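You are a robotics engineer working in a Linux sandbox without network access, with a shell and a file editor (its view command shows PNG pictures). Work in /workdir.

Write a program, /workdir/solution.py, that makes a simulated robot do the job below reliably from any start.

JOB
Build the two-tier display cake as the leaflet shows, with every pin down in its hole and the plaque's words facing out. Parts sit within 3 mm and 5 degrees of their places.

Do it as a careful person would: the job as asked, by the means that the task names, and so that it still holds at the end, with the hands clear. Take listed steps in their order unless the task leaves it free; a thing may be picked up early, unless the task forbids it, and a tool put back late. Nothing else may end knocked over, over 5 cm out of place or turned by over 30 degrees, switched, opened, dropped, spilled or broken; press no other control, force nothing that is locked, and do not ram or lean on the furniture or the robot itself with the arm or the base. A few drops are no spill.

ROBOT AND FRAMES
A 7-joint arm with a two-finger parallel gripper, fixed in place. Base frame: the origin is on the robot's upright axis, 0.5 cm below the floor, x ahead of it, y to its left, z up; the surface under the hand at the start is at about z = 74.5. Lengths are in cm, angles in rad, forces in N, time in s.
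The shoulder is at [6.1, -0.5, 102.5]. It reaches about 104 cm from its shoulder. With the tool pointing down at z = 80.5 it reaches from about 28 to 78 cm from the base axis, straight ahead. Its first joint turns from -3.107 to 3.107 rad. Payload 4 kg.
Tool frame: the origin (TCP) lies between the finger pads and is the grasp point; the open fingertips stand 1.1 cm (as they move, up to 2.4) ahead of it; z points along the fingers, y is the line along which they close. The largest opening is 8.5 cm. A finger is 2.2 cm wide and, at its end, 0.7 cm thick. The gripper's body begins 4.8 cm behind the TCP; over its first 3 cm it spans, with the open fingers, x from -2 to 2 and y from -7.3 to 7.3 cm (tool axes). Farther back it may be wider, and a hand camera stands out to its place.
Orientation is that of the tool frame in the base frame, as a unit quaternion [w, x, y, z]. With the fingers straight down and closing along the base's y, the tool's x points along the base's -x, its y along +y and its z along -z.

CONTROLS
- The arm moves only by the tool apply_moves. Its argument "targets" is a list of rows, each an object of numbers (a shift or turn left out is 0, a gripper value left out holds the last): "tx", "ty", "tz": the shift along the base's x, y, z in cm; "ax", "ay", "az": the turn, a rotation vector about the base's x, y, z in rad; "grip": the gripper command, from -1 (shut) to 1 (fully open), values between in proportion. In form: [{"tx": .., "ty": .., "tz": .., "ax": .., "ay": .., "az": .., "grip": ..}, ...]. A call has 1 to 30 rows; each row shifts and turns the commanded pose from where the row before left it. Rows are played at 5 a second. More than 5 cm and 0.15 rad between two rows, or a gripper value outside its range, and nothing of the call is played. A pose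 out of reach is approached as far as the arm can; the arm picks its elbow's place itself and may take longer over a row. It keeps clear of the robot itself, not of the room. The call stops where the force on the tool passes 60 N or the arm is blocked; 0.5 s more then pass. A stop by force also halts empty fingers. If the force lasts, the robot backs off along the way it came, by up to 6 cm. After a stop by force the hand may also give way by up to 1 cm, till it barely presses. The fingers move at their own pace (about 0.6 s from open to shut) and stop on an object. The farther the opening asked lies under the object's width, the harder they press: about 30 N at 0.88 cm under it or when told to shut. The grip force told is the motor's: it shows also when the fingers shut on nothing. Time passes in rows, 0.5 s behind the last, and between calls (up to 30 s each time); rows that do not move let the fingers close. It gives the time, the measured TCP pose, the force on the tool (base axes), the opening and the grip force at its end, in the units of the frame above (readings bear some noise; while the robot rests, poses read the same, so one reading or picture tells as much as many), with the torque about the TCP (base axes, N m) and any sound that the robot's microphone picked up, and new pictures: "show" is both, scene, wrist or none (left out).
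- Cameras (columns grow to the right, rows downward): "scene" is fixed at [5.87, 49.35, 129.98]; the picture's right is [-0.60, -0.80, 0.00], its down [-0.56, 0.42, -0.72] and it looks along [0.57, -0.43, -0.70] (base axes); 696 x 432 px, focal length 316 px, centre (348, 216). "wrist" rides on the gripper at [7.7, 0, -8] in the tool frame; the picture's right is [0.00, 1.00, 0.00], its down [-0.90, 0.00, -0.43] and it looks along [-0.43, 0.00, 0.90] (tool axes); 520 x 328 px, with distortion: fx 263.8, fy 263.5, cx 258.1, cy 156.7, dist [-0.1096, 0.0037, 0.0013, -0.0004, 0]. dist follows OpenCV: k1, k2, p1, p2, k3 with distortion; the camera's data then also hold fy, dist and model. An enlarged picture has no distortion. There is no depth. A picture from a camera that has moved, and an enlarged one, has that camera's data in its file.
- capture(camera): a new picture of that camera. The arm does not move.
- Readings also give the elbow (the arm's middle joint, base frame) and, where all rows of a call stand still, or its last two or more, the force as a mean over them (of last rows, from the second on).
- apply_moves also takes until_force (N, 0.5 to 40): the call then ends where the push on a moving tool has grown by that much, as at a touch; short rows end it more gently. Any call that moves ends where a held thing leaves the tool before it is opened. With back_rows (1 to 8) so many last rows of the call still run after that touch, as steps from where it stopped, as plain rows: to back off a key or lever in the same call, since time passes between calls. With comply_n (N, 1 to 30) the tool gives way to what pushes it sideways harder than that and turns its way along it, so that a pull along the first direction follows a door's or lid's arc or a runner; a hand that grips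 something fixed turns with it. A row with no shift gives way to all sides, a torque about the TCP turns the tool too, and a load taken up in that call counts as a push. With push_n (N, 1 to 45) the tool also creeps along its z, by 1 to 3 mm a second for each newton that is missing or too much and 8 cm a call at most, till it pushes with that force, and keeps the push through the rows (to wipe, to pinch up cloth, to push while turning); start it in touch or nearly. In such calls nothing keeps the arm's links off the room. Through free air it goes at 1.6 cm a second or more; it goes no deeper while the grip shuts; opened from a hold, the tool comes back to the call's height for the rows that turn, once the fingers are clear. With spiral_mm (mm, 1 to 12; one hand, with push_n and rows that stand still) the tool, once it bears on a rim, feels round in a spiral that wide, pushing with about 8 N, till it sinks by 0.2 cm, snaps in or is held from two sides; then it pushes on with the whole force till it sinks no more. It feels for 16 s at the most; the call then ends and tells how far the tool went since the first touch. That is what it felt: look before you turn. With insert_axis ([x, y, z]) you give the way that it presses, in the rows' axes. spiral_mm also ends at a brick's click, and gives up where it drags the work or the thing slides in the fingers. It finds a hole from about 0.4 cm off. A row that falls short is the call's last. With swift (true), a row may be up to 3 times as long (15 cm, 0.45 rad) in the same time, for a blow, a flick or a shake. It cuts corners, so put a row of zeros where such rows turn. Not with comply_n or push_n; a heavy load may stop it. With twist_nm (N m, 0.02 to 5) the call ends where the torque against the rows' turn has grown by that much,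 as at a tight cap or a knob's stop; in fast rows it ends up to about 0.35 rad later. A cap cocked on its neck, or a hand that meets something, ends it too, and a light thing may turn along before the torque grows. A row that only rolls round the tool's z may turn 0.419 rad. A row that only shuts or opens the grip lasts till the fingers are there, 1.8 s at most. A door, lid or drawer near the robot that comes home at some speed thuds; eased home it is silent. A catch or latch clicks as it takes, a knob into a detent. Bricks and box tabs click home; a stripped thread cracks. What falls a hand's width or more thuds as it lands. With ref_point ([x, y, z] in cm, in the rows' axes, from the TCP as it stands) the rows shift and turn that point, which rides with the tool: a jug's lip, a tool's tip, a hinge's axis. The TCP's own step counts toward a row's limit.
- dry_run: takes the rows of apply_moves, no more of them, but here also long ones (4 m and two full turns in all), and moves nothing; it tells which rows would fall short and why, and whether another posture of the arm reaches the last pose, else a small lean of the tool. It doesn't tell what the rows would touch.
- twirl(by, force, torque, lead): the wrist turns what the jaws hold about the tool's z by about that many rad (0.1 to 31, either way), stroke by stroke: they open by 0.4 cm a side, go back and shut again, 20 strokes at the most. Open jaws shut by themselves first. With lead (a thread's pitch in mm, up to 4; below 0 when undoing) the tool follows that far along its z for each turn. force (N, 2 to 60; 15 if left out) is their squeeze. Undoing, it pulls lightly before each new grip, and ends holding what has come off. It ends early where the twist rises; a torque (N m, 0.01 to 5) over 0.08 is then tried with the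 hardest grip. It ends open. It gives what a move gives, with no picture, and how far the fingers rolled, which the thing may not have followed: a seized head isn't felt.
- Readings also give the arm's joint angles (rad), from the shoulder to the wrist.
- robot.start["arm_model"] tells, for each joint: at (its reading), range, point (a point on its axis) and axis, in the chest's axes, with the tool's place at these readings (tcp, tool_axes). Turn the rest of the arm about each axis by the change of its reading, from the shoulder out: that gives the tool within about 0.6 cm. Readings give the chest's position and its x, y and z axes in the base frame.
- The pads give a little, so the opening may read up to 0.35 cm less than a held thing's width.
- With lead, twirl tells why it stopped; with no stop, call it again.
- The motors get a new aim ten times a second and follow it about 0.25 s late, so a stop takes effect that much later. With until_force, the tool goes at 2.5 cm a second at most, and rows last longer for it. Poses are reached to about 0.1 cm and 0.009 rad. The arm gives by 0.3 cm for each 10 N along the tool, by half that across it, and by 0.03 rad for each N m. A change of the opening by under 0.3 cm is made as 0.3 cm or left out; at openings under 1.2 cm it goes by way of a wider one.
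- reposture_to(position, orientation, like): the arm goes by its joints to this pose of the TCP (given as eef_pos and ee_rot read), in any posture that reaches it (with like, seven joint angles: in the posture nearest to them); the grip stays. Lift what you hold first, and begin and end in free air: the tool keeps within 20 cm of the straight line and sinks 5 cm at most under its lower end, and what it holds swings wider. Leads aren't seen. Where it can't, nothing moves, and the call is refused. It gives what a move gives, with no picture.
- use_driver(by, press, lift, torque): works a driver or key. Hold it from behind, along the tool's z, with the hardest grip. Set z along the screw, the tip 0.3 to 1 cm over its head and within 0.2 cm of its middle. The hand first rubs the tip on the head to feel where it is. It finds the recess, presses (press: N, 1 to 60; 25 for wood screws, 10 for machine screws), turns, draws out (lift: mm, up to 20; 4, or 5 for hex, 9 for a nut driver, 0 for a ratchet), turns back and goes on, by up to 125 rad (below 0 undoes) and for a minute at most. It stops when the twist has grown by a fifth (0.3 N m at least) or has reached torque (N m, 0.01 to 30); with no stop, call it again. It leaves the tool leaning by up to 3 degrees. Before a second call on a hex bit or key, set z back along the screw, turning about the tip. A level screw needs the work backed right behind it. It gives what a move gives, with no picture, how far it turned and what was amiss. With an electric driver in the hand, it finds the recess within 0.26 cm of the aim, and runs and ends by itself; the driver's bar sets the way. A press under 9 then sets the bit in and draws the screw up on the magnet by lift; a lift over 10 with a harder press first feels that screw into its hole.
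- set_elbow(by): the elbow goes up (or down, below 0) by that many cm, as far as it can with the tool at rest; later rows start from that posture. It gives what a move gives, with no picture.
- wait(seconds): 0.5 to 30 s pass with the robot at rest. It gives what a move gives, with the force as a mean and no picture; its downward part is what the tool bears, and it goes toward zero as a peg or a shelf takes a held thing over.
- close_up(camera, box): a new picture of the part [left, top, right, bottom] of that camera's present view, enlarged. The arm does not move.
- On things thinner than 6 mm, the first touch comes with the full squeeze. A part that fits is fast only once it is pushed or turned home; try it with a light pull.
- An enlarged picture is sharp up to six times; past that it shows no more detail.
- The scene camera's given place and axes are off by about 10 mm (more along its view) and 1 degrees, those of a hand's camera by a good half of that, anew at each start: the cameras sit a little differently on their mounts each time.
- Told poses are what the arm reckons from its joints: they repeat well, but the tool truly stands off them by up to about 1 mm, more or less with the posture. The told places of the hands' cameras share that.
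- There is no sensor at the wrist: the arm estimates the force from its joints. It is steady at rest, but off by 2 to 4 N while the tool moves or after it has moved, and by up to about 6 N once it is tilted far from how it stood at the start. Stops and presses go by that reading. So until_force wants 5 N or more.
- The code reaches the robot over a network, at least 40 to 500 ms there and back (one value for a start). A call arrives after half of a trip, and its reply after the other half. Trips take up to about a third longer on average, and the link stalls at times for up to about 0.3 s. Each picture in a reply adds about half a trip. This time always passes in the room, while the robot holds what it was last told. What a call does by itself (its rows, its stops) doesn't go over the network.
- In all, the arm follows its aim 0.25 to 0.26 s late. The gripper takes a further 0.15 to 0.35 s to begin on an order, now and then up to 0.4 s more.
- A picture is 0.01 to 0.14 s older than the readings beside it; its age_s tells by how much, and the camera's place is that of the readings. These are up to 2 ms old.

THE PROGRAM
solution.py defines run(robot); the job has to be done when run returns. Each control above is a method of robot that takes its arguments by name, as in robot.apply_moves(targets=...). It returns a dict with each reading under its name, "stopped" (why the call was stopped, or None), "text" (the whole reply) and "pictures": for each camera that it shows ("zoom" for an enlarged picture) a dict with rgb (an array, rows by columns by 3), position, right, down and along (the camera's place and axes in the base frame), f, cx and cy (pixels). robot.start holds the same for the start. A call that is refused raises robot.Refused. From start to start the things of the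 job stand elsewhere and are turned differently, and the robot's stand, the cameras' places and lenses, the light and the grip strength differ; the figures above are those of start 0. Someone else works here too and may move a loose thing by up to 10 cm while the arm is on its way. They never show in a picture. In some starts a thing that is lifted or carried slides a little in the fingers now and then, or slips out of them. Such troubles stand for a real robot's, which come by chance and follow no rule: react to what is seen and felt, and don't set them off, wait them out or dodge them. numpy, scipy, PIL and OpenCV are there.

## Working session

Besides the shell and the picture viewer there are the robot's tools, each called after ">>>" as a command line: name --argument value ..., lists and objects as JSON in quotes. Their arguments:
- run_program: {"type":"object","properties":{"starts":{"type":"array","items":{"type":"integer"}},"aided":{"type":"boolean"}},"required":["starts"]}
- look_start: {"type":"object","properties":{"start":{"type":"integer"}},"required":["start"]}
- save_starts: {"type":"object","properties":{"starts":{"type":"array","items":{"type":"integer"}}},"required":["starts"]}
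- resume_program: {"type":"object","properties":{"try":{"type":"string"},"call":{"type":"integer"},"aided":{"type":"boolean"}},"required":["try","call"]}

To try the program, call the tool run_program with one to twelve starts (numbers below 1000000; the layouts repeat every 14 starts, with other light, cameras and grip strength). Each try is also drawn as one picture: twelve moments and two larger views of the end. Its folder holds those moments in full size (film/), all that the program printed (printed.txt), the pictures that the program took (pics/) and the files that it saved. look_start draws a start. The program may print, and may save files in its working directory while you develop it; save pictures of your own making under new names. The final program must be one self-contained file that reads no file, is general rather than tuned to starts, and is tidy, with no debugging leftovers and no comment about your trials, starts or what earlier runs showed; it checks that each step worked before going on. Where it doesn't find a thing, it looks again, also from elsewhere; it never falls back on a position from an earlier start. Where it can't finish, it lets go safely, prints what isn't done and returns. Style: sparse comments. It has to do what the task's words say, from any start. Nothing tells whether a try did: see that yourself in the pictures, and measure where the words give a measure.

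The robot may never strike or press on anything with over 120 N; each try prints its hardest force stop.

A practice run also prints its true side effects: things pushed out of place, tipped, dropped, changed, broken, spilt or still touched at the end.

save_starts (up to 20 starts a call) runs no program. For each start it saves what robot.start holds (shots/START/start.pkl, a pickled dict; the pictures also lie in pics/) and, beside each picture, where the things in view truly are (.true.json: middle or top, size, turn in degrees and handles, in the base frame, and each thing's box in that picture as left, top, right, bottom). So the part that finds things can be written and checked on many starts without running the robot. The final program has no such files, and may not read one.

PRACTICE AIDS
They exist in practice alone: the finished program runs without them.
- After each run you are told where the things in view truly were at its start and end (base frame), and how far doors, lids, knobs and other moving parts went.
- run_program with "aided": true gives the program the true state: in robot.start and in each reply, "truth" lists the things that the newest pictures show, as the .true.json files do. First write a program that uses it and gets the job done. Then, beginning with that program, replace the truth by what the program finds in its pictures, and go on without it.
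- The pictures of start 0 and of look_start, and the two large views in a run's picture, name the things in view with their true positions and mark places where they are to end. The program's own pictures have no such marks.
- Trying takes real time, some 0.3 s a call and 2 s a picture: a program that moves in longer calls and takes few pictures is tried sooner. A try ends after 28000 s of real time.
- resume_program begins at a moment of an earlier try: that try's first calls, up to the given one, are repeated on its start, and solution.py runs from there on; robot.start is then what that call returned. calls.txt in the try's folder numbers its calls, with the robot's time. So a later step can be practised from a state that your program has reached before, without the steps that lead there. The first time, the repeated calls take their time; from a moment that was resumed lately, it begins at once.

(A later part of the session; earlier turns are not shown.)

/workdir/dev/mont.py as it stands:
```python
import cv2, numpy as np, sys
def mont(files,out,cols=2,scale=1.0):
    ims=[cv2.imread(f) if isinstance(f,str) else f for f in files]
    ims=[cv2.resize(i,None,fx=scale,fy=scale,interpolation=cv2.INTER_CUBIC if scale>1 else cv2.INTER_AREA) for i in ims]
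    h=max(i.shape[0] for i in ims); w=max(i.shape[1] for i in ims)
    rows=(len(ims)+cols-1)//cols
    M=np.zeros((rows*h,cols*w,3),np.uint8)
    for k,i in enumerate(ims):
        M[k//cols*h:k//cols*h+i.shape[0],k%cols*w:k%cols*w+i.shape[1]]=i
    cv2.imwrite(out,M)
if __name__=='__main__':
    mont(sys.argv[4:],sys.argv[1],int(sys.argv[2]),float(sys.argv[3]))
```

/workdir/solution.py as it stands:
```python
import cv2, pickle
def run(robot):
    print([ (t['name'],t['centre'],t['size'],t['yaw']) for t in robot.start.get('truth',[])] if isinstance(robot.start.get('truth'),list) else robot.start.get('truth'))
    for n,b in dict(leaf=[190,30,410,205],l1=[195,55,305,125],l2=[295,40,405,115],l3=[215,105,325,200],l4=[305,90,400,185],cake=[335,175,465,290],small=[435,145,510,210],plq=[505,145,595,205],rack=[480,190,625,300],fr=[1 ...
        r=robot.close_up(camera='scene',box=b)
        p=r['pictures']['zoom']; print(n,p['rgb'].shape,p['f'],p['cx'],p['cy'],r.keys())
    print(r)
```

```bash
cd /workdir; ls runs/002_start11 runs/002_start11/pics; grep -E "^(leaf|l[0-9]|cake|small|plq|rack|fr) " runs/002_start11/printed.txt | cut -c1-400; cd runs/002_start11/pics; python3 /workdir/dev/mont.py /workdir/dev/a.png 2 1.3 $(ls *zoom*.png | sed -n 2,5p); python3 /workdir/dev/mont.py /workdir/dev/b.png 2 1.0 $(ls *zoom*.png | sed -n '1p;6,10p')
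```

```text
runs/002_start11:
calls.txt
film
film.png
pics
printed.txt
solution.py

runs/002_start11/pics:
000_scene.json
000_scene.png
000_wrist.json
000_wrist.png
001_zoom.json
001_zoom.png
002_zoom.json
002_zoom.png
003_zoom.json
003_zoom.png
004_zoom.json
004_zoom.png
005_zoom.json
005_zoom.png
006_zoom.json
006_zoom.png
007_zoom.json
007_zoom.png
008_zoom.json
008_zoom.png
009_zoom.json
009_zoom.png
011_zoom.json
011_zoom.png
leaf (432, 696, 3) 846.0 466.5 459.2 dict_keys(['stopped', 'text', '2.47 times; it has an f, cx and cy of its own', 'truth', 'pictures'])
l1 (432, 696, 3) 2115.0 952.8 993.6 dict_keys(['stopped', 'text', '6.17 times; it has an f, cx and cy of its own', 'truth', 'pictures'])
l2 (432, 696, 3) 1974.0 336.5 1013.8 dict_keys(['stopped', 'text', '5.76 times; it has an f, cx and cy of its own', 'truth', 'pictures'])
l3 (432, 696, 3) 1558.5 702.7 504.8 dict_keys(['stopped', 'text', '4.55 times; it has an f, cx and cy of its own', 'truth', 'pictures'])
l4 (432, 696, 3) 1558.5 327.5 573.0 dict_keys(['stopped', 'text', '4.55 times; it has an f, cx and cy of its own', 'truth', 'pictures'])
cake (432, 696, 3) 1287.4 152.7 154.0 dict_keys(['stopped', 'text', '3.76 times; it has an f, cx and cy of its own', 'truth', 'pictures'])
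small (432, 696, 3) 2277.7 -479.4 471.9 dict_keys(['stopped', 'text', '6.65 times; it has an f, cx and cy of its own', 'truth', 'pictures'])
plq (432, 696, 3) 2467.5 -1106.4 511.2 dict_keys(['stopped', 'text', '7.20 times; it has an f, cx and cy of its own', 'truth', 'pictures'])
rack (432, 696, 3) 1345.9 -455.1 102.1 dict_keys(['stopped', 'text', '3.93 times; it has an f, cx and cy of its own', 'truth', 'pictures'])
fr (432, 696, 3) 1850.7 836.7 -345.6 dict_keys(['stopped', 'text', '5.40 times; it has an f, cx and cy of its own', 'truth', 'pictures'])
```

View /workdir/dev/a.png

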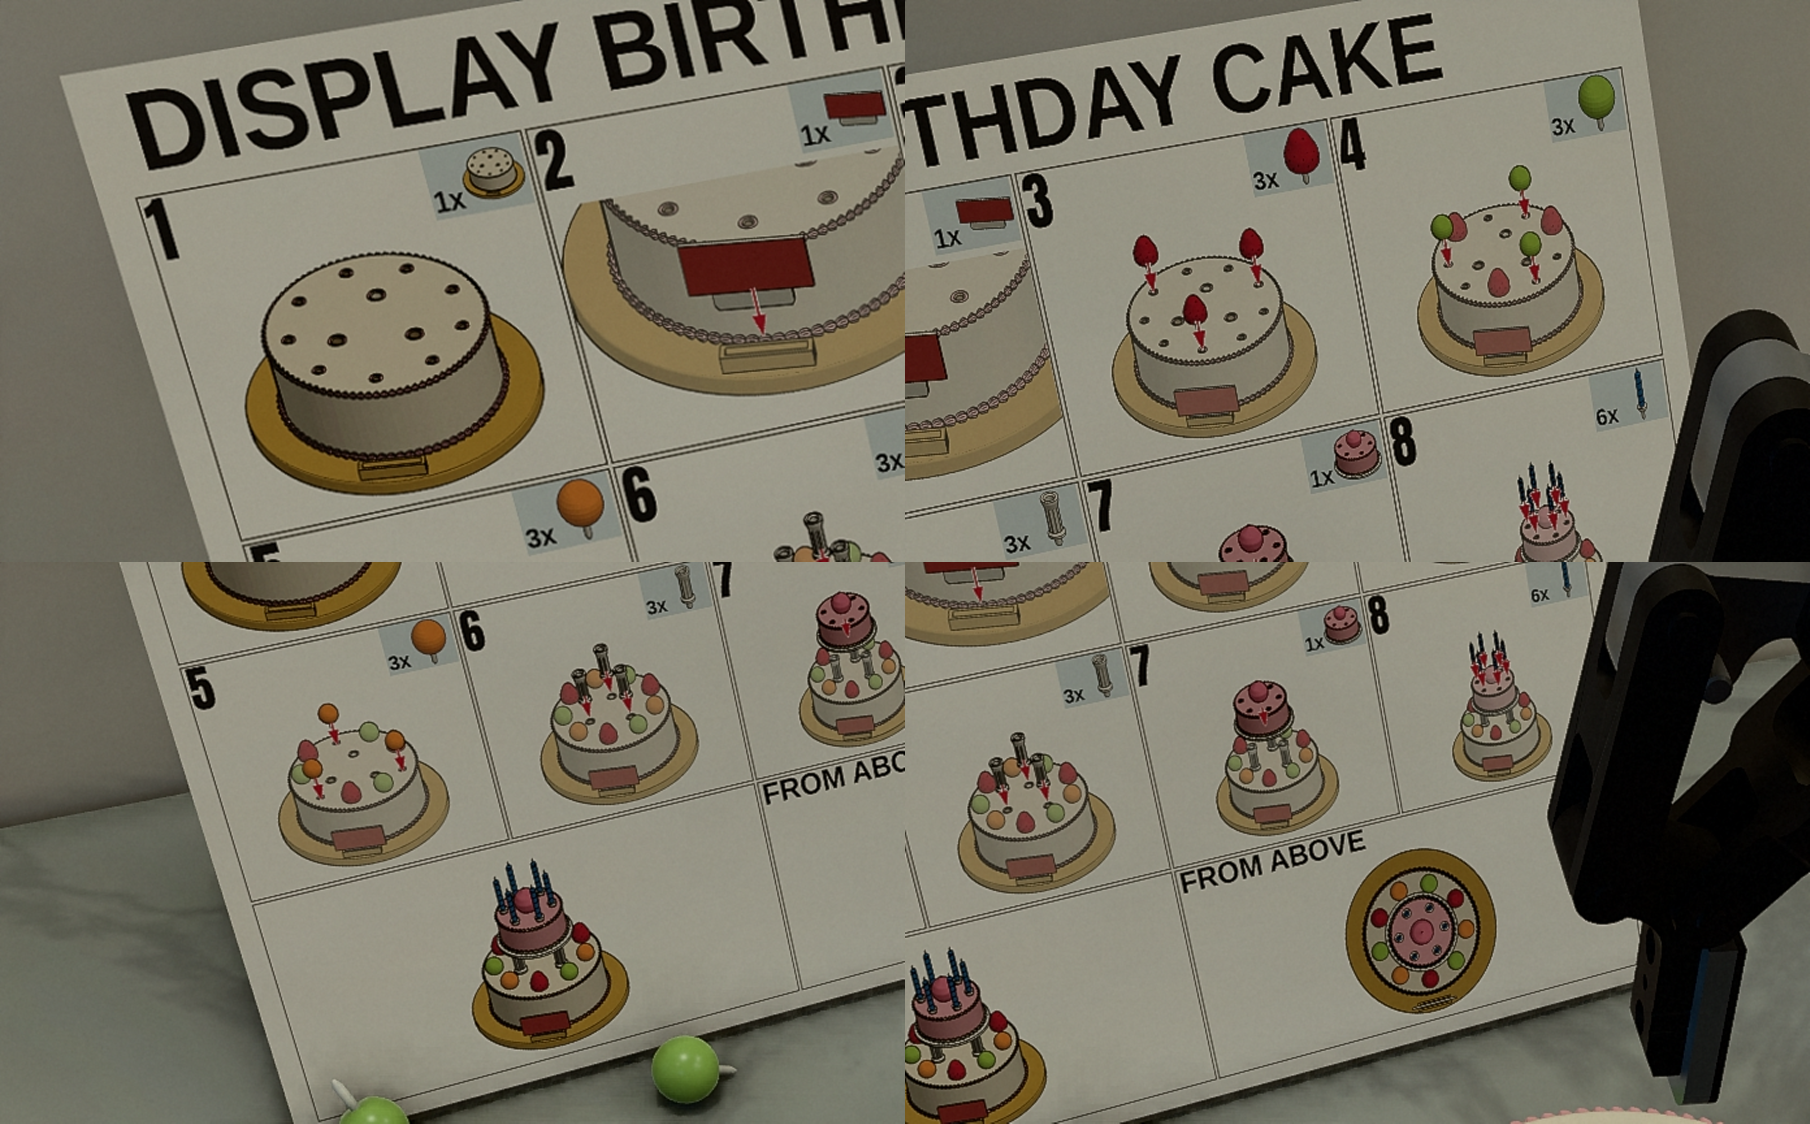

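View /workdir/dev/b.png

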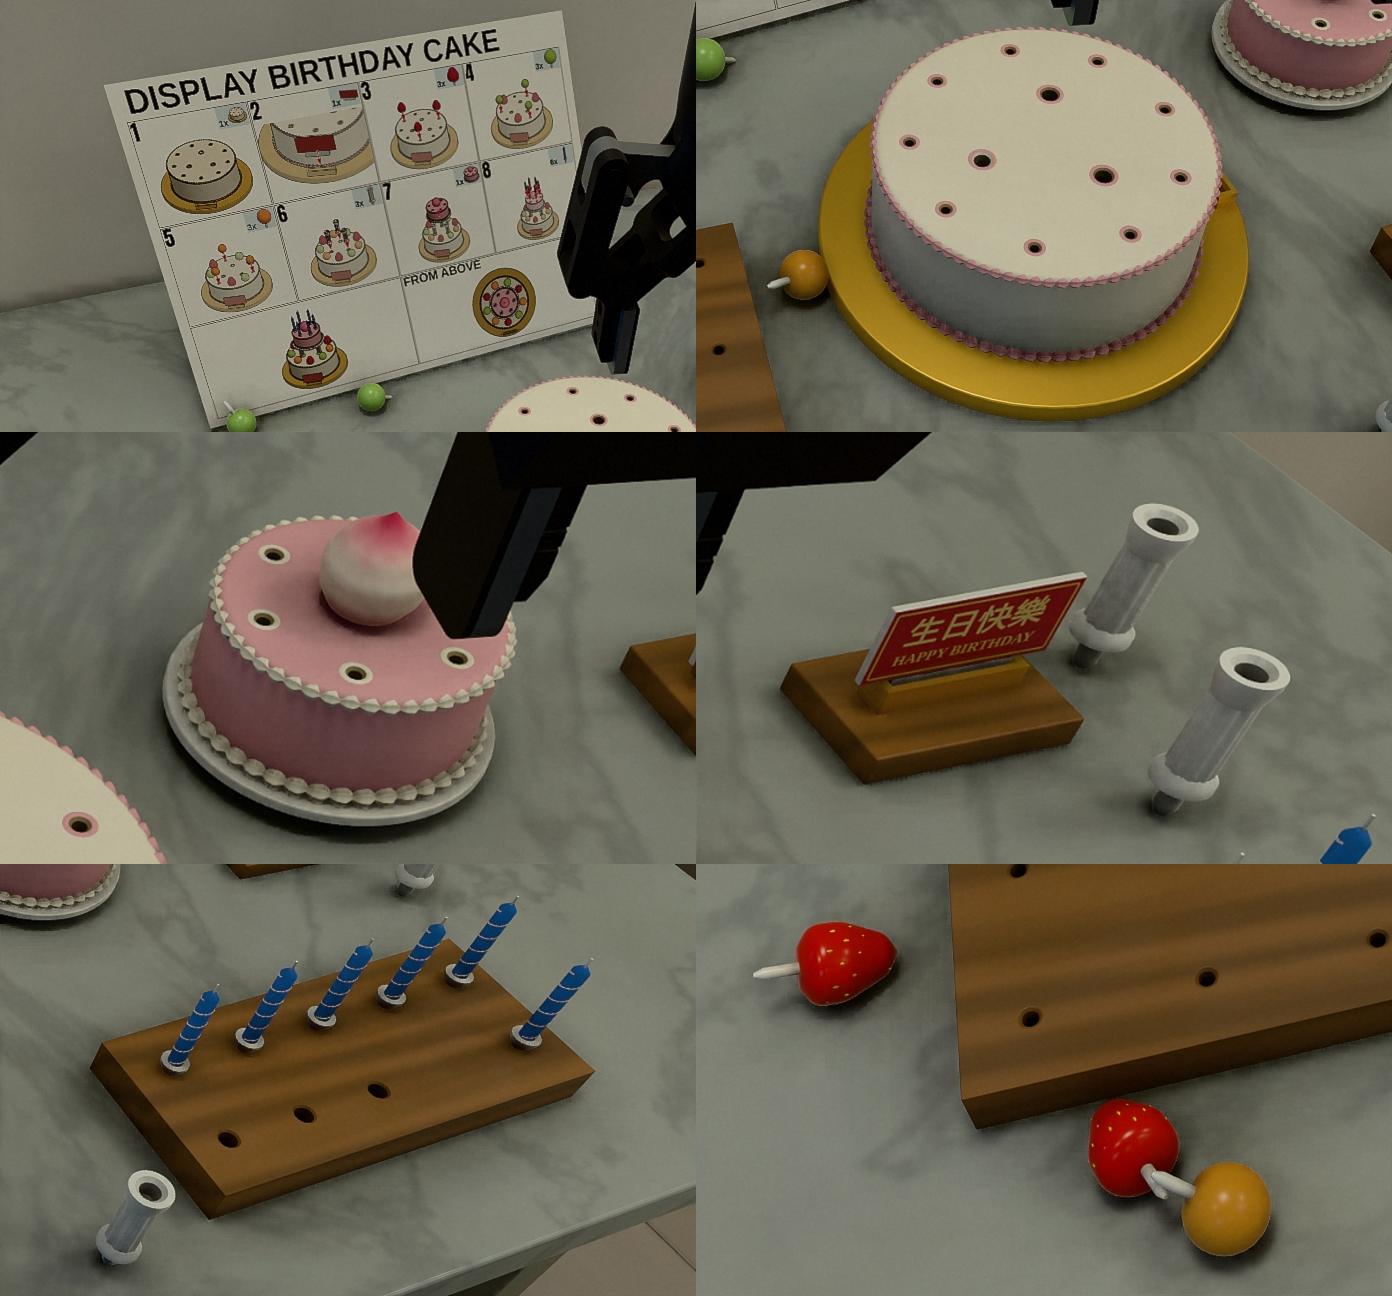

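```bash
cd /workdir
cat > dev/x_base.py <<'E'
import numpy as np, pickle, cv2, time
from scipy.spatial.transform import Rotation as Rot
def qR(q): return Rot.from_quat([q[1],q[2],q[3],q[0]]).as_matrix()
def Rz(a): return Rot.from_rotvec([0,0,a]).as_matrix()
def Ry(a): return Rot.from_rotvec([0,a,0]).as_matrix()
DOWN=np.diag([-1.,1,-1])
def ori(yaw,lean=0): return Rz(np.radians(yaw))@Ry(-np.radians(lean))@DOWN
CP=np.array([7.7,0,-8.]); CA=np.array([-.43,0,.903])
class X:
    def __init__(s,robot):
        s.r=robot; s.last=robot.start; s.log=[]
    @property
    def p(s): return np.array(s.last['eef_pos'])
    @property
    def R(s): return qR(s.last['ee_rot'])
    def go(s,p,R=None,grip=None,step=4.,**kw):
        R=s.R if R is None else R
        d=np.array(p,float)-s.p; w=Rot.from_matrix(R@s.R.T).as_rotvec()
        n=int(max(1,np.ceil(np.linalg.norm(d)/step),np.ceil(np.linalg.norm(w)/.14)))
        row=dict(zip(['tx','ty','tz','ax','ay','az'],map(float,np.r_[d,w]/n)))
        if grip is not None: row['grip']=grip
        while n>0:
            t=time.time()
            s.last=s.r.apply_moves(targets=[row]*min(n,30),**kw); n-=30
        print('go',np.round(p,2),'err',np.round(s.p-p,2),np.round(Rot.from_matrix(s.R@R.T).as_rotvec(),4),s.last['stopped'],s.last['t'],s.last['joint angles'],s.last['ft_force'])
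    def look(s,tgt,dist,R):
        s.go(np.array(tgt)-R@(CP+CA*dist),R)
    def cap(s,tag,cam='wrist'):
        r=s.r.capture(camera=cam); p=r['pictures'][cam]; s.log.append((tag,p,s.p,s.R,s.last['gripper_width'])); return p
    def zoom(s,tag,box,cam='wrist'):
        r=s.r.close_up(camera=cam,box=[float(b) for b in box]); p=r['pictures']['zoom']; s.log.append((tag,p,s.p,s.R,s.last['gripper_width'])); return p
    def zc(s,tag,k,u=258,v=157):
        return s.zoom(tag,[u-260/k,v-164/k,u+260/k,v+164/k])
    def zs(s,tag,P,k):
        c=s.r.start['pictures']['scene']; d=np.array(P)-c['position']; z=d@c['along']
        u=c['cx']+c['f']*d@c['right']/z; v=c['cy']+c['f']*d@c['down']/z
        return s.zoom(tag,[u-348/k,v-216/k,u+348/k,v+216/k],'scene')
    def save(s): pickle.dump(s.log,open('log.pkl','wb'))
E
cat dev/x_base.py > solution.py; cat >> solution.py <<'E'
def run(robot):
    x=X(robot)
    try:
        C=np.array([52.3,22.5,82.3])
        x.go([50,10,105],ori(20))
        print(x.last['text'])
        for yaw,lean,d in [(20,0,22),(20,-25,22),(-40,0,22),(-100,0,22),(80,0,22),(80,-20,26),(20,25,24)]:
            x.look(C,d,ori(yaw,lean)); x.cap('cake'); x.zc('cakez',1.4)
        x.look(C,20,ori(10,0)); x.zc('hole',6,258,157); x.zc('slot',3,258,60)
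        x.go([38,25,105],ori(55)); x.zs('grip',x.p+[0,0,8],1.5)
        x.go([38,25,100],ori(-35)); x.zs('grip',x.p+[0,0,8],1.5)
        x.go([50,25,100],ori(53,60)); x.zs('grip',x.p-x.R[:,2]*8,1.8)
        for g in (1,0,-.4,-1):
            x.go(x.p,x.R,grip=g); x.cap('fing'); x.zs('grip',x.p-x.R[:,2]*2,4); print(x.last['gripper_width'])
        x.go([50,0,100],ori(0),grip=1)
        x.look([55.3,-7.2,78],22,ori(0,30)); x.cap('pil'); x.zc('pil',3.5)
        x.look([66.4,1.1,77],28,ori(0,48)); x.cap('small'); x.zc('small',2.5)
        x.go([50,0,100],ori(0),grip=1)
        x.look([66.4,1.1,80],20,ori(0,-20)); x.cap('small'); x.zc('small',1.8)
        print(robot.dry_run(targets=[dict(tx=60.)])['text'])
        r=robot.dry_run(targets=[dict(az=2.),dict(az=2.),dict(az=2.)]); print(r)
        print(robot.dry_run(targets=[dict(tx=-3.)]))
    finally:
        x.save()
E
```

```text
(no output)
```

>>> run_program --starts '[0]'

```text
start 0: the program crashed; ended at 22 s after 27 calls; force stops 0; side effects: none; picture: runs/003_start0/film.png
truly, at the start (base frame, cm): large display cake middle [52.3, 22.5, 78.4], turned -81.0 degrees; wax strawberry middle [48.2, 36.3, 75.8], turned 117.0 degrees; green melon ball middle [33.0, 44.6, 76.0], turned -68.0 degrees; orange melon ball middle [33.9, 56.9, 75.7], turned -174.0 degrees; wax strawberry middle [54.6, 56.0, 75.8], turned 171.0 degrees; green melon ball middle [67.1, 45.4, 76.0], turned -117.0 degrees; orange melon ball middle [60.1, 46.1, 75.5], turned 134.0 degrees; wax strawberry middle [36.9, 24.9, 75.8], turned 91.0 degrees; green melon ball middle [48.4, 39.4, 76.3], turned -111.0 degrees; orange melon ball middle [26.6, 41.1, 75.5], turned 93.0 degrees; cake pillar middle [54.4,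 -26.7, 77.6], turned -32.0 degrees; cake pillar middle [55.3, -7.2, 77.6], turned -52.0 degrees; cake pillar middle [37.6, 16.7, 77.6], turned -59.0 degrees; small display cake middle [66.4, 1.1, 79.4], turned -143.0 degrees; birthday candle middle [41.1, -17.7, 79.0], turned 98.0 degrees; birthday candle middle [43.2, 1.2, 79.0], turned 98.0 degrees
truly, at the end (base frame, cm): large display cake middle [52.3, 22.5, 78.4], turned -81.0 degrees; wax strawberry middle [48.2, 36.3, 75.8], turned 117.0 degrees; green melon ball middle [33.0, 44.6, 76.0], turned -68.0 degrees; orange melon ball middle [33.9, 56.9, 75.7], turned -174.0 degrees; wax strawberry middle [54.6, 56.0, 75.8], turned 171.0 degrees; green melon ball middle [67.1, 45.4, 76.0], turned -117.0 degrees; orange melon ball middle [60.1, 46.1, 75.5], turned 134.0 degrees; wax strawberry middle [36.9, 24.9, 75.8], turned 91.0 degrees; green melon ball middle [48.4, 39.4, 76.3], turned -111.0 degrees; orange melon ball middle [26.6, 41.1, 75.5], turned 93.0 degrees; cake pillar middle [54.4, -26.7, 77.6], turned -32.0 degrees; cake pillar middle [55.3, -7.2, 77.6], turned -52.0 degrees; cake pillar middle [37.6, 16.7, 77.6], turned -59.0 degrees; small display cake middle [66.4, 1.1, 79.4], turned -143.0 degrees; birthday candle middle [41.1, -17.7, 79.0], turned 98.0 degrees; birthday candle middle [43.2, 1.2, 79.0], turned 98.0 degrees
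he tool's z of: [0.873, -6.283]
chest position: [-0.01, 0.0, 102.48]
chest axes: [[1.0, 0.0001, 0.0], [-0.0001, 1.0, 0.0], [0.0, 0.0, 1.0]]
go [50.65 21.9  94.17] err [ 0.02  0.01 -0.09] [-0.0056 -0.003   0.0006] None 3.7 [0.817, 0.576, 0.586, 1.499, -0.328, 1.168, -2.969] [-0.3, 0.4, 1.0]
go [55.51 23.67 93.8 ] err [ 0.02 -0.02  0.02] [-0.0021  0.0011 -0.0049] None 5.6 [0.55, 1.068, 0.51, 0.576, -0.41, 1.997, -3.072] [-1.2, 0.2, 0.9]
go [50.95 23.63 94.17] err [ 1.89 -0.12 -0.14] [0.0379 0.1928 0.4629] None 8.0 [0.967, 1.232, 1.761, 1.183, -1.248, 2.049, -3.063] [-1.1, 0.1, 1.0]
go [52.61 24.23 94.17] err [ 0.18 -0.82 -0.2 ] [0.1411 0.1616 1.5064] None 9.2 [0.967, 1.232, 1.759, 1.189, -1.246, 2.046, -3.06] [-1.1, 1.0, 1.4]
go [51.99 20.77 94.17] err [-0.04  0.02  0.1 ] [ 0.0061  0.0051 -0.004 ] None 12.7 [1.107, 0.913, 1.422, 1.484, -0.906, 1.513, -1.443] [0.9, 0.5, 1.4]
go [52.65 24.49 98.03] err [ 0.03 -0.11 -0.06] [-0.0037 -0.0029  0.0011] None 14.3 [1.114, 1.065, 1.468, 1.038, -0.728, 1.806, -1.731] [0.3, -1.4, 0.1]
go [44.64 19.71 93.58] err [-0.01 -0.   -0.01] [ 0.004  -0.0007 -0.0045] None 17.4 [1.559, 0.927, 1.857, 2.19, -1.292, 1.196, -2.019] [1.4, 1.0, 0.9]
go [51.41 22.34 92.36] err [ 0.06 -0.   -0.04] [-0.0045  0.0056  0.0077] None 19.4 [1.152, 1.059, 1.581, 1.503, -1.056, 1.616, -2.595] [0.4, -1.0, -0.4]
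go [ 38  25 105] err [0.05 0.03 0.08] [ 0.0054 -0.0017  0.0005] None 21.9 [1.587, 0.721, 1.735, 1.597, -0.717, 1.658, -2.058] [-1.3, 1.5, 1.2]
Traceback (most recent call last):
  File "solution.py", line 48, in run
    x.go([38,25,105],ori(55)); x.zs('grip',x.p+[0,0,8],1.5)
                               ~~~~^^^^^^^^^^^^^^^^^^^^^^^^
  File "solution.py", line 37, in zs
    return s.zoom(tag,[u-348/k,v-216/k,u+348/k,v+216/k],'scene')
           ~~~~~~^^^^^^^^^^^^^^^^^^^^^^^^^^^^^^^^^^^^^^^^^^^^^^^
  File "solution.py", line 31, in zoom
    r=s.r.close_up(camera=cam,box=[float(b) for b in box]); p=r['pictures']['zoom']; s.log.append((tag,p,s.p,s.R,s.last['gripper_width'])); return p
Refused: -52.262658864885964 is not a number from 0 to 432
```

>>> save_starts --starts '[14,15,16,17,28,29,43,57]'

```text
shots/14: start.pkl, pics/000_scene.true.json, pics/000_wrist.true.json
shots/15: start.pkl, pics/000_scene.true.json, pics/000_wrist.true.json
shots/16: start.pkl, pics/000_scene.true.json, pics/000_wrist.true.json
shots/17: start.pkl, pics/000_scene.true.json, pics/000_wrist.true.json
shots/28: start.pkl, pics/000_scene.true.json, pics/000_wrist.true.json
shots/29: start.pkl, pics/000_scene.true.json, pics/000_wrist.true.json
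shots/43: start.pkl, pics/000_scene.true.json, pics/000_wrist.true.json
shots/57: start.pkl, pics/000_scene.true.json, pics/000_wrist.true.json
```

```bash
cd /workdir; python3 - <<'E'
import json,pickle
for s in (0,14,28,1,15,29,43,57,2,16):
    d=pickle.load(open(f'shots/{s}/start.pkl','rb'))
    T=json.load(open(f'shots/{s}/pics/000_scene.true.json'))['things']
    w=d['pictures']['wrist'];sc=d['pictures']['scene']
    print('---',s,d['eef_pos'],'wf',w['f'],'scene',sc['position'],sc['f'])
    by={}
    for t in T: by.setdefault(t['name'],[]).append((*t['centre'],t['tilt']))
    print('; '.join(k.split()[0][:3]+' '+' '.join('(%.0f,%.0f,%.1f|%d)'%x for x in v) for k,v in by.items()))
E
```

```text
--- 0 [51.63, -12.04, 103.01] wf 263.8 scene [  5.87  49.35 129.98] 316.4
lar (52,22,78.4|0); wax (48,36,75.8|110) (55,56,75.8|110) (37,25,75.8|111); gre (33,45,76.0|111) (67,45,76.0|111) (48,39,76.3|144); ora (34,57,75.7|85) (60,46,75.5|60) (27,41,75.5|61); cak (54,-27,77.6|0) (55,-7,77.6|0) (38,17,77.6|0); sma (66,1,79.4|0); bir (41,-18,79.0|0) (43,1,79.0|0)
--- 14 [45.64, 5.57, 111.99] wf 263.8 scene [  5.87  49.31 130.24] 269.2
lar (52,23,78.6|0); wax (48,36,76.0|110) (55,56,76.0|110) (37,25,76.1|111); gre (33,45,76.3|111) (67,45,76.3|111) (48,39,76.5|144); ora (34,57,75.9|85) (60,46,75.7|60) (27,41,75.7|61); cak (54,-27,77.8|0) (55,-7,77.8|0) (38,17,77.8|0); sma (66,1,79.6|0); bir (41,-18,79.2|0) (43,1,79.2|0)
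--- 28 [47.65, 26.12, 107.24] wf 263.8 scene [  5.25  49.36 144.93] 292.1
lar (52,22,77.6|0); wax (48,36,75.0|110) (55,56,75.0|110) (37,25,75.1|111); gre (33,45,75.3|111) (67,45,75.3|111) (48,39,75.5|144); ora (34,57,74.9|85) (60,46,74.7|60) (27,41,74.7|61); cak (54,-27,76.8|0) (55,-7,76.8|0) (38,17,76.8|0); sma (66,1,78.6|0); bir (41,-18,78.2|0) (43,1,78.2|0)
--- 1 [6.72, -45.51, 106.74] wf 263.8 scene [ 22.39  63.88 144.75] 289.6
lar (45,-36,77.0|0); wax (50,5,74.4|110) (82,-12,74.4|110) (50,-21,74.4|110); gre (70,0,74.6|111) (48,-6,74.2|60) (42,1,74.9|144); ora (59,-32,74.2|60) (20,-33,74.1|61) (70,-7,74.9|144); cak (8,-64,74.1|91) (15,-74,76.2|0) (8,-67,76.2|0); sma (47,-66,78.0|0); bir (11,-58,77.6|0) (26,-47,77.6|0)
--- 15 [8.9, -45.1, 104.16] wf 263.8 scene [ 39.62 -64.81 144.95] 274.9
lar (45,-36,77.7|0); wax (50,5,75.1|110) (82,-12,75.1|110) (50,-21,75.1|110); gre (70,0,75.3|111) (48,-6,74.9|60) (42,1,75.6|144); ora (59,-32,74.9|60) (20,-33,74.8|61) (70,-7,75.6|144); cak (8,-64,74.8|91) (15,-74,77.0|0) (8,-67,76.9|0); sma (47,-66,78.8|0); bir (11,-58,78.3|0) (26,-47,78.3|0)
--- 29 [43.07, -16.16, 110.64] wf 263.8 scene [ 40.33  63.94 145.41] 279.6
lar (45,-36,77.8|0); wax (50,5,75.2|110) (82,-12,75.2|110) (50,-21,75.2|110); gre (70,0,75.4|111) (48,-6,74.9|60) (42,1,75.7|144); ora (59,-32,74.9|60) (20,-33,74.9|61) (70,-7,75.7|144); cak (8,-64,74.9|91) (15,-74,77.0|0) (8,-67,77.0|0); sma (47,-66,78.8|0); bir (26,-47,78.4|0); bir (26,-68,77.2|0)
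--- 43 [45.89, -3.24, 104.52] wf 263.8 scene [ 39.51  48.93 130.38] 261.0
lar (45,-36,78.7|0); wax (50,5,76.1|110) (82,-12,76.1|110) (50,-21,76.1|110); gre (70,0,76.3|111) (48,-6,75.8|60) (42,1,76.6|144); ora (59,-32,75.8|60) (20,-33,75.8|61) (70,-7,76.6|144); cak (15,-74,77.9|0) (8,-67,77.9|0); sma (47,-66,79.7|0); bir (26,-47,79.3|0) (23,-50,79.3|0) (20,-54,79.3|0)
--- 57 [20.73, -37.95, 104.56] wf 263.8 scene [ 39.96 -49.77 145.35] 260.0
lar (45,-36,78.2|0); wax (50,5,75.6|110) (82,-12,75.6|110) (50,-21,75.6|110); gre (70,0,75.8|111) (48,-6,75.3|60) (42,1,76.1|144); ora (59,-32,75.3|60) (20,-33,75.3|61) (70,-7,76.1|144); cak (8,-64,75.3|91) (15,-74,77.4|0) (8,-67,77.4|0); sma (47,-66,79.2|0); bir (11,-58,78.8|0) (26,-47,78.8|0)
--- 2 [41.03, 20.79, 112.14] wf 263.8 scene [  5.73  63.96 146.4 ] 305.2
lar (63,3,78.5|0); wax (44,24,75.9|110) (56,46,75.9|86) (66,38,75.9|110); gre (54,24,77.3|1) (76,31,75.6|60) (54,16,75.6|60); ora (56,41,75.6|60) (66,41,76.4|144) (46,-6,75.6|60); cak (33,-22,77.7|0) (63,-39,77.7|0) (36,-11,77.7|0); sma (62,-22,79.5|0); bir (38,-31,79.1|0) (49,-16,79.1|0)
--- 16 [49.02, -5.38, 108.19] wf 263.8 scene [  6.01  49.14 130.65] 337.9
lar (63,3,78.6|0); wax (44,24,76.0|110) (56,46,76.0|87) (66,38,76.0|110); gre (54,24,77.4|1) (76,31,75.7|60) (54,16,75.7|60); ora (56,41,75.7|60) (66,41,76.5|144) (46,-6,75.7|60); cak (33,-22,77.8|0) (63,-39,77.8|0) (36,-11,77.8|0); sma (62,-22,79.6|0); bir (38,-31,79.2|0) (49,-16,79.2|0)
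```

```bash
cd /workdir; head -20 runs/003_start0/printed.txt; python3 - <<'E'
s=open('dev/x_base.py').read()
s=s.replace("""        r=s.r.close_up(camera=cam,box=[float(b) for b in box])""","""        W,H=(520,328) if cam=='wrist' else (696,432)
        box=np.array(box,float); sx=max(0,-box[0])-max(0,box[2]-W); sy=max(0,-box[1])-max(0,box[3]-H); box=np.clip(box+[sx,sy,sx,sy],0,[W,H,W,H])
        r=s.r.close_up(camera=cam,box=[float(b) for b in box])""")
old=open('solution.py').read()
main=old[old.index('def run('):].replace("(-40,0,22),(-100,0,22),(80,0,22),(80,-20,26)","(80,0,22),(140,0,22),(200,0,22),(80,-20,26)").replace("ori(-35)","ori(145)").replace("x.go([50,25,100],ori(53,60));","x.go([38,25,100],ori(53)); x.go([50,25,100],ori(53,60));")
open('dev/x_base.py','w').write(s)
open('solution.py','w').write(s+main)
E
```

```text
go [ 50  10 105] err [0.01 0.05 0.04] [0.0016 0.0023 0.0006] None 2.0 [0.661, 0.382, 0.656, 1.435, -0.234, 1.405, -2.793] [0.4, 0.6, 3.0]
t: 2.0
eef_pos: [50.01, 10.05, 105.04]
ee_rot: [-0.001, -0.174, 0.985, 0.001]
ft_force: [0.4, 0.6, 3.0]
moment: [-0.08, -0.05, 0.04]
gripper_width: 8.51
grasp_force: 0.0
joint angles: [0.661, 0.382, 0.656, 1.435, -0.234, 1.405, -2.793]
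elbow: [19.08, 9.39, 141.4]
joints allow a turn about the tool's z of: [0.873, -6.283]
chest position: [-0.01, 0.0, 102.48]
chest axes: [[1.0, 0.0001, 0.0], [-0.0001, 1.0, 0.0], [0.0, 0.0, 1.0]]
go [50.65 21.9  94.17] err [ 0.02  0.01 -0.09] [-0.0056 -0.003   0.0006] None 3.7 [0.817, 0.576, 0.586, 1.499, -0.328, 1.168, -2.969] [-0.3, 0.4, 1.0]
go [55.51 23.67 93.8 ] err [ 0.02 -0.02  0.02] [-0.0021  0.0011 -0.0049] None 5.6 [0.55, 1.068, 0.51, 0.576, -0.41, 1.997, -3.072] [-1.2, 0.2, 0.9]
go [50.95 23.63 94.17] err [ 1.89 -0.12 -0.14] [0.0379 0.1928 0.4629] None 8.0 [0.967, 1.232, 1.761, 1.183, -1.248, 2.049, -3.063] [-1.1, 0.1, 1.0]
go [52.61 24.23 94.17] err [ 0.18 -0.82 -0.2 ] [0.1411 0.1616 1.5064] None 9.2 [0.967, 1.232, 1.759, 1.189, -1.246, 2.046, -3.06] [-1.1, 1.0, 1.4]
go [51.99 20.77 94.17] err [-0.04  0.02  0.1 ] [ 0.0061  0.0051 -0.004 ] None 12.7 [1.107, 0.913, 1.422, 1.484, -0.906, 1.513, -1.443] [0.9, 0.5, 1.4]
go [52.65 24.49 98.03] err [ 0.03 -0.11 -0.06] [-0.0037 -0.0029  0.0011] None 14.3 [1.114, 1.065, 1.468, 1.038, -0.728, 1.806, -1.731] [0.3, -1.4, 0.1]
go [44.64 19.71 93.58] err [-0.01 -0.   -0.01] [ 0.004  -0.0007 -0.0045] None 17.4 [1.559, 0.927, 1.857, 2.19, -1.292, 1.196, -2.019] [1.4, 1.0, 0.9]
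```

>>> run_program --starts '[0]' --aided true

```text
start 0: the program ran to its end; ended at 58 s after 58 calls; force stops 0; side effects: none; picture: runs/005_start0/film.png
truly, at the start (base frame, cm): large display cake middle [52.3, 22.5, 78.4], turned -81.0 degrees; wax strawberry middle [48.2, 36.3, 75.8], turned 117.0 degrees; green melon ball middle [33.0, 44.6, 76.0], turned -68.0 degrees; orange melon ball middle [33.9, 56.9, 75.7], turned -174.0 degrees; wax strawberry middle [54.6, 56.0, 75.8], turned 171.0 degrees; green melon ball middle [67.1, 45.4, 76.0], turned -117.0 degrees; orange melon ball middle [60.1, 46.1, 75.5], turned 134.0 degrees; wax strawberry middle [36.9, 24.9, 75.8], turned 91.0 degrees; green melon ball middle [48.4, 39.4, 76.3], turned -111.0 degrees; orange melon ball middle [26.6, 41.1, 75.5], turned 93.0 degrees; cake pillar middle [54.4, -26.7, 77.6], turned -32.0 degrees; cake pillar middle [55.3, -7.2, 77.6], turned -52.0 degrees; cake pillar middle [37.6, 16.7, 77.6], turned -59.0 degrees; small display cake middle [66.4, 1.1, 79.4], turned -143.0 degrees; birthday candle middle [41.1, -17.7, 79.0], turned 98.0 degrees; birthday candle middle [43.2, 1.2, 79.0], turned 98.0 degrees
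truly, at the end (base frame, cm): large display cake middle [52.3, 22.5, 78.4], turned -81.0 degrees; wax strawberry middle [48.2, 36.3, 75.8], turned 117.0 degrees; green melon ball middle [33.0, 44.6, 76.0], turned -68.0 degrees; orange melon ball middle [33.9, 56.9, 75.7], turned -174.0 degrees; wax strawberry middle [54.6, 56.0, 75.8], turned 171.0 degrees; green melon ball middle [67.1, 45.4, 76.0], turned -117.0 degrees; orange melon ball middle [60.1, 46.1, 75.5], turned 134.0 degrees; wax strawberry middle [36.9, 24.9, 75.8], turned 91.0 degrees; green melon ball middle [48.4, 39.4, 76.3], turned -111.0 degrees; orange melon ball middle [26.6, 41.1, 75.5], turned 93.0 degrees; cake pillar middle [54.4, -26.7, 77.6], turned -32.0 degrees; cake pillar middle [55.3, -7.2, 77.6], turned -52.0 degrees; cake pillar middle [37.6, 16.7, 77.6], turned -59.0 degrees; small display cake middle [66.4, 1.1, 79.4], turned -143.0 degrees; birthday candle middle [41.1, -17.7, 79.0], turned 98.0 degrees; birthday candle middle [43.2, 1.2, 79.0], turned 98.0 degrees
 'foot_top_z': [75.3, 82.7]}, {'name': 'birthday candle', 'centre': [43.2, 1.2, 79.0], 'size': [1.4, 1.4, 7.4], 'yaw': 98.0, 'tilt': 0, 'foot_top_z': [75.3, 82.7]}], 'pictures': {}}
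{'stopped': None, 'text': 'every row is in reach', 'every row is in reach': '', 'truth': [{'name': 'large display cake', 'centre': [52.3, 22.5, 78.4], 'size': [24.0, 24.0, 7.8], 'yaw': -81.0, 'tilt': 0, 'foot_top_z': [74.5, 82.3]}, {'name': 'wax strawberry', 'centre': [48.2, 36.3, 75.8], 'size': [2.6, 2.6, 4.5], 'yaw': 117.0, 'tilt': 110, 'foot_top_z': [73.3, 78.3]}, {'name': 'green melon ball', 'centre': [33.0, 44.6, 76.0], 'size': [2.7, 2.7, 3.8], 'yaw': -68.0, 'tilt': 111, 'foot_top_z': [73.6, 78.5]}, {'name': 'orange melon ball', 'centre': [33.9, 56.9, 75.7], 'size': [2.7, 2.7, 3.8], 'yaw': -174.0, 'tilt': 85, 'foot_top_z': [73.9, 77.5]}, {'name': 'wax strawberry', 'centre': [54.6, 56.0, 75.8], 'size': [2.6, 2.6, 4.5], 'yaw': 171.0, 'tilt': 110, 'foot_top_z': [73.3, 78.3]}, {'name': 'green melon ball', 'centre': [67.1, 45.4, 76.0], 'size': [2.7, 2.7, 3.8], 'yaw': -117.0, 'tilt': 111, 'foot_top_z': [73.6, 78.5]}, {'name': 'orange melon ball', 'centre': [60.1, 46.1, 75.5], 'size': [2.7, 2.7, 3.8], 'yaw': 134.0, 'tilt': 60, 'foot_top_z': [73.2, 77.8]}, {'name': 'wax strawberry', 'centre': [36.9, 24.9, 75.8], 'size': [2.6, 2.6, 4.5], 'yaw': 91.0, 'tilt': 111, 'foot_top_z': [73.4, 78.3]}, {'name': 'green melon ball', 'centre': [48.4, 39.4, 76.3], 'size': [2.7, 2.7, 3.8], 'yaw': -111.0, 'tilt': 144, 'foot_top_z': [73.6, 78.9]}, {'name': 'orange melon ball', 'centre': [26.6, 41.1, 75.5], 'size': [2.7, 2.7, 3.8], 'yaw': 93.0, 'tilt': 61, 'foot_top_z': [73.1, 77.8]}, {'name': 'cake pillar', 'centre': [54.4, -26.7, 77.6], 'size': [2.0, 2.0, 6.2], 'yaw': -32.0, 'tilt': 0, 'foot_top_z': [74.5, 80.7]}, {'name': 'cake pillar', 'centre': [55.3, -7.2, 77.6], 'size': [2.0, 2.0, 6.2], 'yaw': -52.0, 'tilt': 0, 'foot_top_z': [74.5, 80.7]}, {'name': 'cake pillar', 'centre': [37.6, 16.7,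 77.6], 'size': [2.0, 2.0, 6.2], 'yaw': -59.0, 'tilt': 0, 'foot_top_z': [74.5, 80.7]}, {'name': 'small display cake', 'centre': [66.4, 1.1, 79.4], 'size': [11.6, 11.6, 9.8], 'yaw': -143.0, 'tilt': 0, 'foot_top_z': [74.5, 84.3]}, {'name': 'birthday candle', 'centre': [41.1, -17.7, 79.0], 'size': [1.4, 1.4, 7.4], 'yaw': 98.0, 'tilt': 0, 'foot_top_z': [75.3, 82.7]}, {'name': 'birthday candle', 'centre': [43.2, 1.2, 79.0], 'size': [1.4, 1.4, 7.4], 'yaw': 98.0, 'tilt': 0, 'foot_top_z': [75.3, 82.7]}], 'pictures': {}}
```

```bash
cd /workdir; ls runs/004_start0; tail -n +14 runs/004_start0/printed.txt | cut -c1-700
```

```text
ls: cannot access 'runs/004_start0': No such file or directory
tail: cannot open 'runs/004_start0/printed.txt' for reading: No such file or directory
```

```bash
cd /workdir; ls runs/005_start0; tail -n +14 runs/005_start0/printed.txt | sed "s/'truth'.*//" | cut -c1-600; python3 - <<'E'
import pickle,sys
sys.path.insert(0,'dev')
from mont import mont
L=pickle.load(open('runs/005_start0/log.pkl','rb'))
print([l[0] for l in L])
mont([l[1]['rgb'][...,::-1] for l in L if l[0]=='grip'][:3]+[l[1]['rgb'][...,::-1] for l in L if l[0]=='grip'][4:],'dev/a.png',2,1.1)
mont([l[1]['rgb'][...,::-1] for l in L if l[0] in('hole','slot','fing','pil','small')],'dev/b.png',3,1.1)
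E
```

```text
calls.txt
film
film.png
log.pkl
pics
printed.txt
solution.py
go [50.65 21.9  94.17] err [ 0.04 -0.02 -0.08] [-0.0007  0.0039  0.0029] None 4.2 [0.81, 0.576, 0.585, 1.497, -0.333, 1.171, -2.958] [-1.5, 0.0, 1.2]
go [55.51 23.67 93.8 ] err [-0.06 -0.02 -0.03] [ 0.0006  0.002  -0.0012] None 6.2 [0.553, 1.065, 0.511, 0.586, -0.41, 1.99, -3.067] [-0.6, 0.0, -0.5]
go [51.99 20.77 94.17] err [0.11 0.12 0.08] [ 0.0013 -0.0015  0.0032] None 9.8 [0.627, 0.559, 0.332, 1.463, -0.192, 1.15, -2.005] [-0.7, 0.8, 0.8]
go [53.65 21.37 94.17] err [-0.07  0.   -0.05] [-0.0012  0.0026  0.004 ] None 12.4 [0.464, 0.588, 0.075, 1.389, -0.047, 1.169, -1.077] [-0.9, -0.2, 0.2]
go [53.95 23.1  94.17] err [0.03 0.05 0.02] [-0.0039 -0.0007 -0.0013] None 15.1 [0.349, 0.621, -0.175, 1.339, 0.113, 1.192, -0.187] [0.4, 1.4, 0.8]
go [52.65 24.49 98.03] err [ 0.09 -0.06  0.04] [-0.0055 -0.0075 -0.0009] None 19.3 [0.815, 0.771, 0.433, 1.019, -0.01, 1.609, -2.211] [-0.2, -1.1, -0.5]
go [44.64 19.71 93.58] err [-0.05 -0.07 -0.03] [ 0.0075 -0.0026  0.0005] None 22.6 [1.143, 0.22, 0.747, 2.185, -0.326, 0.367, -2.953] [0.1, 2.1, -0.4]
go [51.41 22.34 92.36] err [0.09 0.05 0.  ] [-0.0042  0.0016 -0.0003] None 24.4 [0.878, 0.644, 0.712, 1.492, -0.436, 1.171, -3.06] [0.4, 0.4, 0.7]
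go [ 38  25 105] err [-0.09 -0.01  0.12] [ 0.0054 -0.0017  0.0032] None 26.7 [1.166, 0.258, 0.663, 1.588, -0.166, 1.346, -2.66] [-1.1, 0.1, 0.7]
go [ 38  25 100] err [ 0.11 -0.03 -0.13] [-0.0063 -0.0001  0.0034] None 29.9 [0.925, 0.286, 0.346, 1.691, -0.098, 1.185, -1.162] [-1.1, 0.0, 0.1]
go [ 38  25 100] err [-0.01 -0.01  0.  ] [-0.0027 -0.0036 -0.0094] None 33.1 [1.168, 0.309, 0.668, 1.703, -0.197, 1.199, -2.676] [-0.8, -0.8, -0.6]
go [ 50  25 100] err [-0.06 -0.04 -0.03] [-0.0046 -0.0064 -0.0002] None 36.4 [0.602, 0.325, 0.592, 2.34, -1.936, 0.929, -0.646] [0.4, 3.8, -0.4]
go [49.94 24.96 99.97] err [-0.03  0.03 -0.01] [0. 0. 0.] None 37.5 [0.604, 0.325, 0.592, 2.34, -1.934, 0.929, -0.648] [0.5, 3.7, -0.3]
8.51
go [49.91 24.99 99.96] err [0.   0.   0.01] [0. 0. 0.] None 39.8 [0.604, 0.325, 0.592, 2.34, -1.934, 0.929, -0.648] [0.5, 3.7, -0.4]
4.29
go [49.91 24.99 99.97] err [0. 0. 0.] [0. 0. 0.] None 41.4 [0.604, 0.325, 0.592, 2.34, -1.934, 0.929, -0.648] [0.4, 3.9, -0.4]
2.59
go [49.91 24.99 99.97] err [0. 0. 0.] [0. 0. 0.] None 43.1 [0.604, 0.325, 0.592, 2.34, -1.934, 0.929, -0.648] [0.4, 3.7, -0.4]
0.0
go [ 50   0 100] err [ 0.01  0.03 -0.03] [ 0.006  0.    -0.002] None 46.7 [0.749, 0.555, 1.21, 1.602, -0.536, 1.36, -2.613] [-0.3, 1.8, -0.1]
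go [47.84 -7.2  87.4 ] err [ 0.07 -0.09 -0.02] [0.0019 0.0016 0.0005] None 49.0 [0.496, 0.464, 1.021, 2.379, -1.649, 0.576, -1.267] [-0.8, 1.3, -1.0]
go [50.65  1.1  85.34] err [-0.69 -2.78  0.77] [ 0.0035  0.1102 -0.0028] None 52.2 [-0.079, 0.456, -0.007, 2.529, -3.058, 0.569, -0.019] [0.4, 1.2, -0.2]
go [ 50   0 100] err [-0.05 -0.02  0.01] [-0.004 -0.002  0.006] None 55.1 [-0.25, 0.375, -0.356, 1.571, -3.0, -1.216, -0.126] [0.5, 0.5, 0.7]
go [68.99  1.1  89.76] err [-1.59 -0.02  0.8 ] [ 0.0032 -0.0296 -0.0046] None 57.4 [-0.019, 1.276, -0.482, 0.162, -2.702, -2.04, -0.07] [-0.9, 0.1, 1.0]
would fall short: row 1 (row 1: joint 6 at its end (1 is at the shoulder); short by 59.9 cm and 0.0 rad; no clear posture reaches the last pose from here)
{'stopped': None, 'text': 'would fall short: row 2, 3 (row 2: joint 7 at its end (1 is at the shoulder); short by 0.0 cm and 0.175 rad; another posture of the arm reaches the last pose)', 'would fall short': 'row 2, 3 (row 2: joint 7 at its end (1 is at the shoulder); short by 0.0 cm and 0.175 rad; another posture of the arm reaches the last pose)', 
{'stopped': None, 'text': 'every row is in reach', 'every row is in reach': '', 
['cake', 'cakez', 'cake', 'cakez', 'cake', 'cakez', 'cake', 'cakez', 'cake', 'cakez', 'cake', 'cakez', 'cake', 'cakez', 'hole', 'slot', 'grip', 'grip', 'grip', 'fing', 'grip', 'fing', 'grip', 'fing', 'grip', 'fing', 'grip', 'pil', 'pil', 'small', 'small', 'small', 'small']
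```

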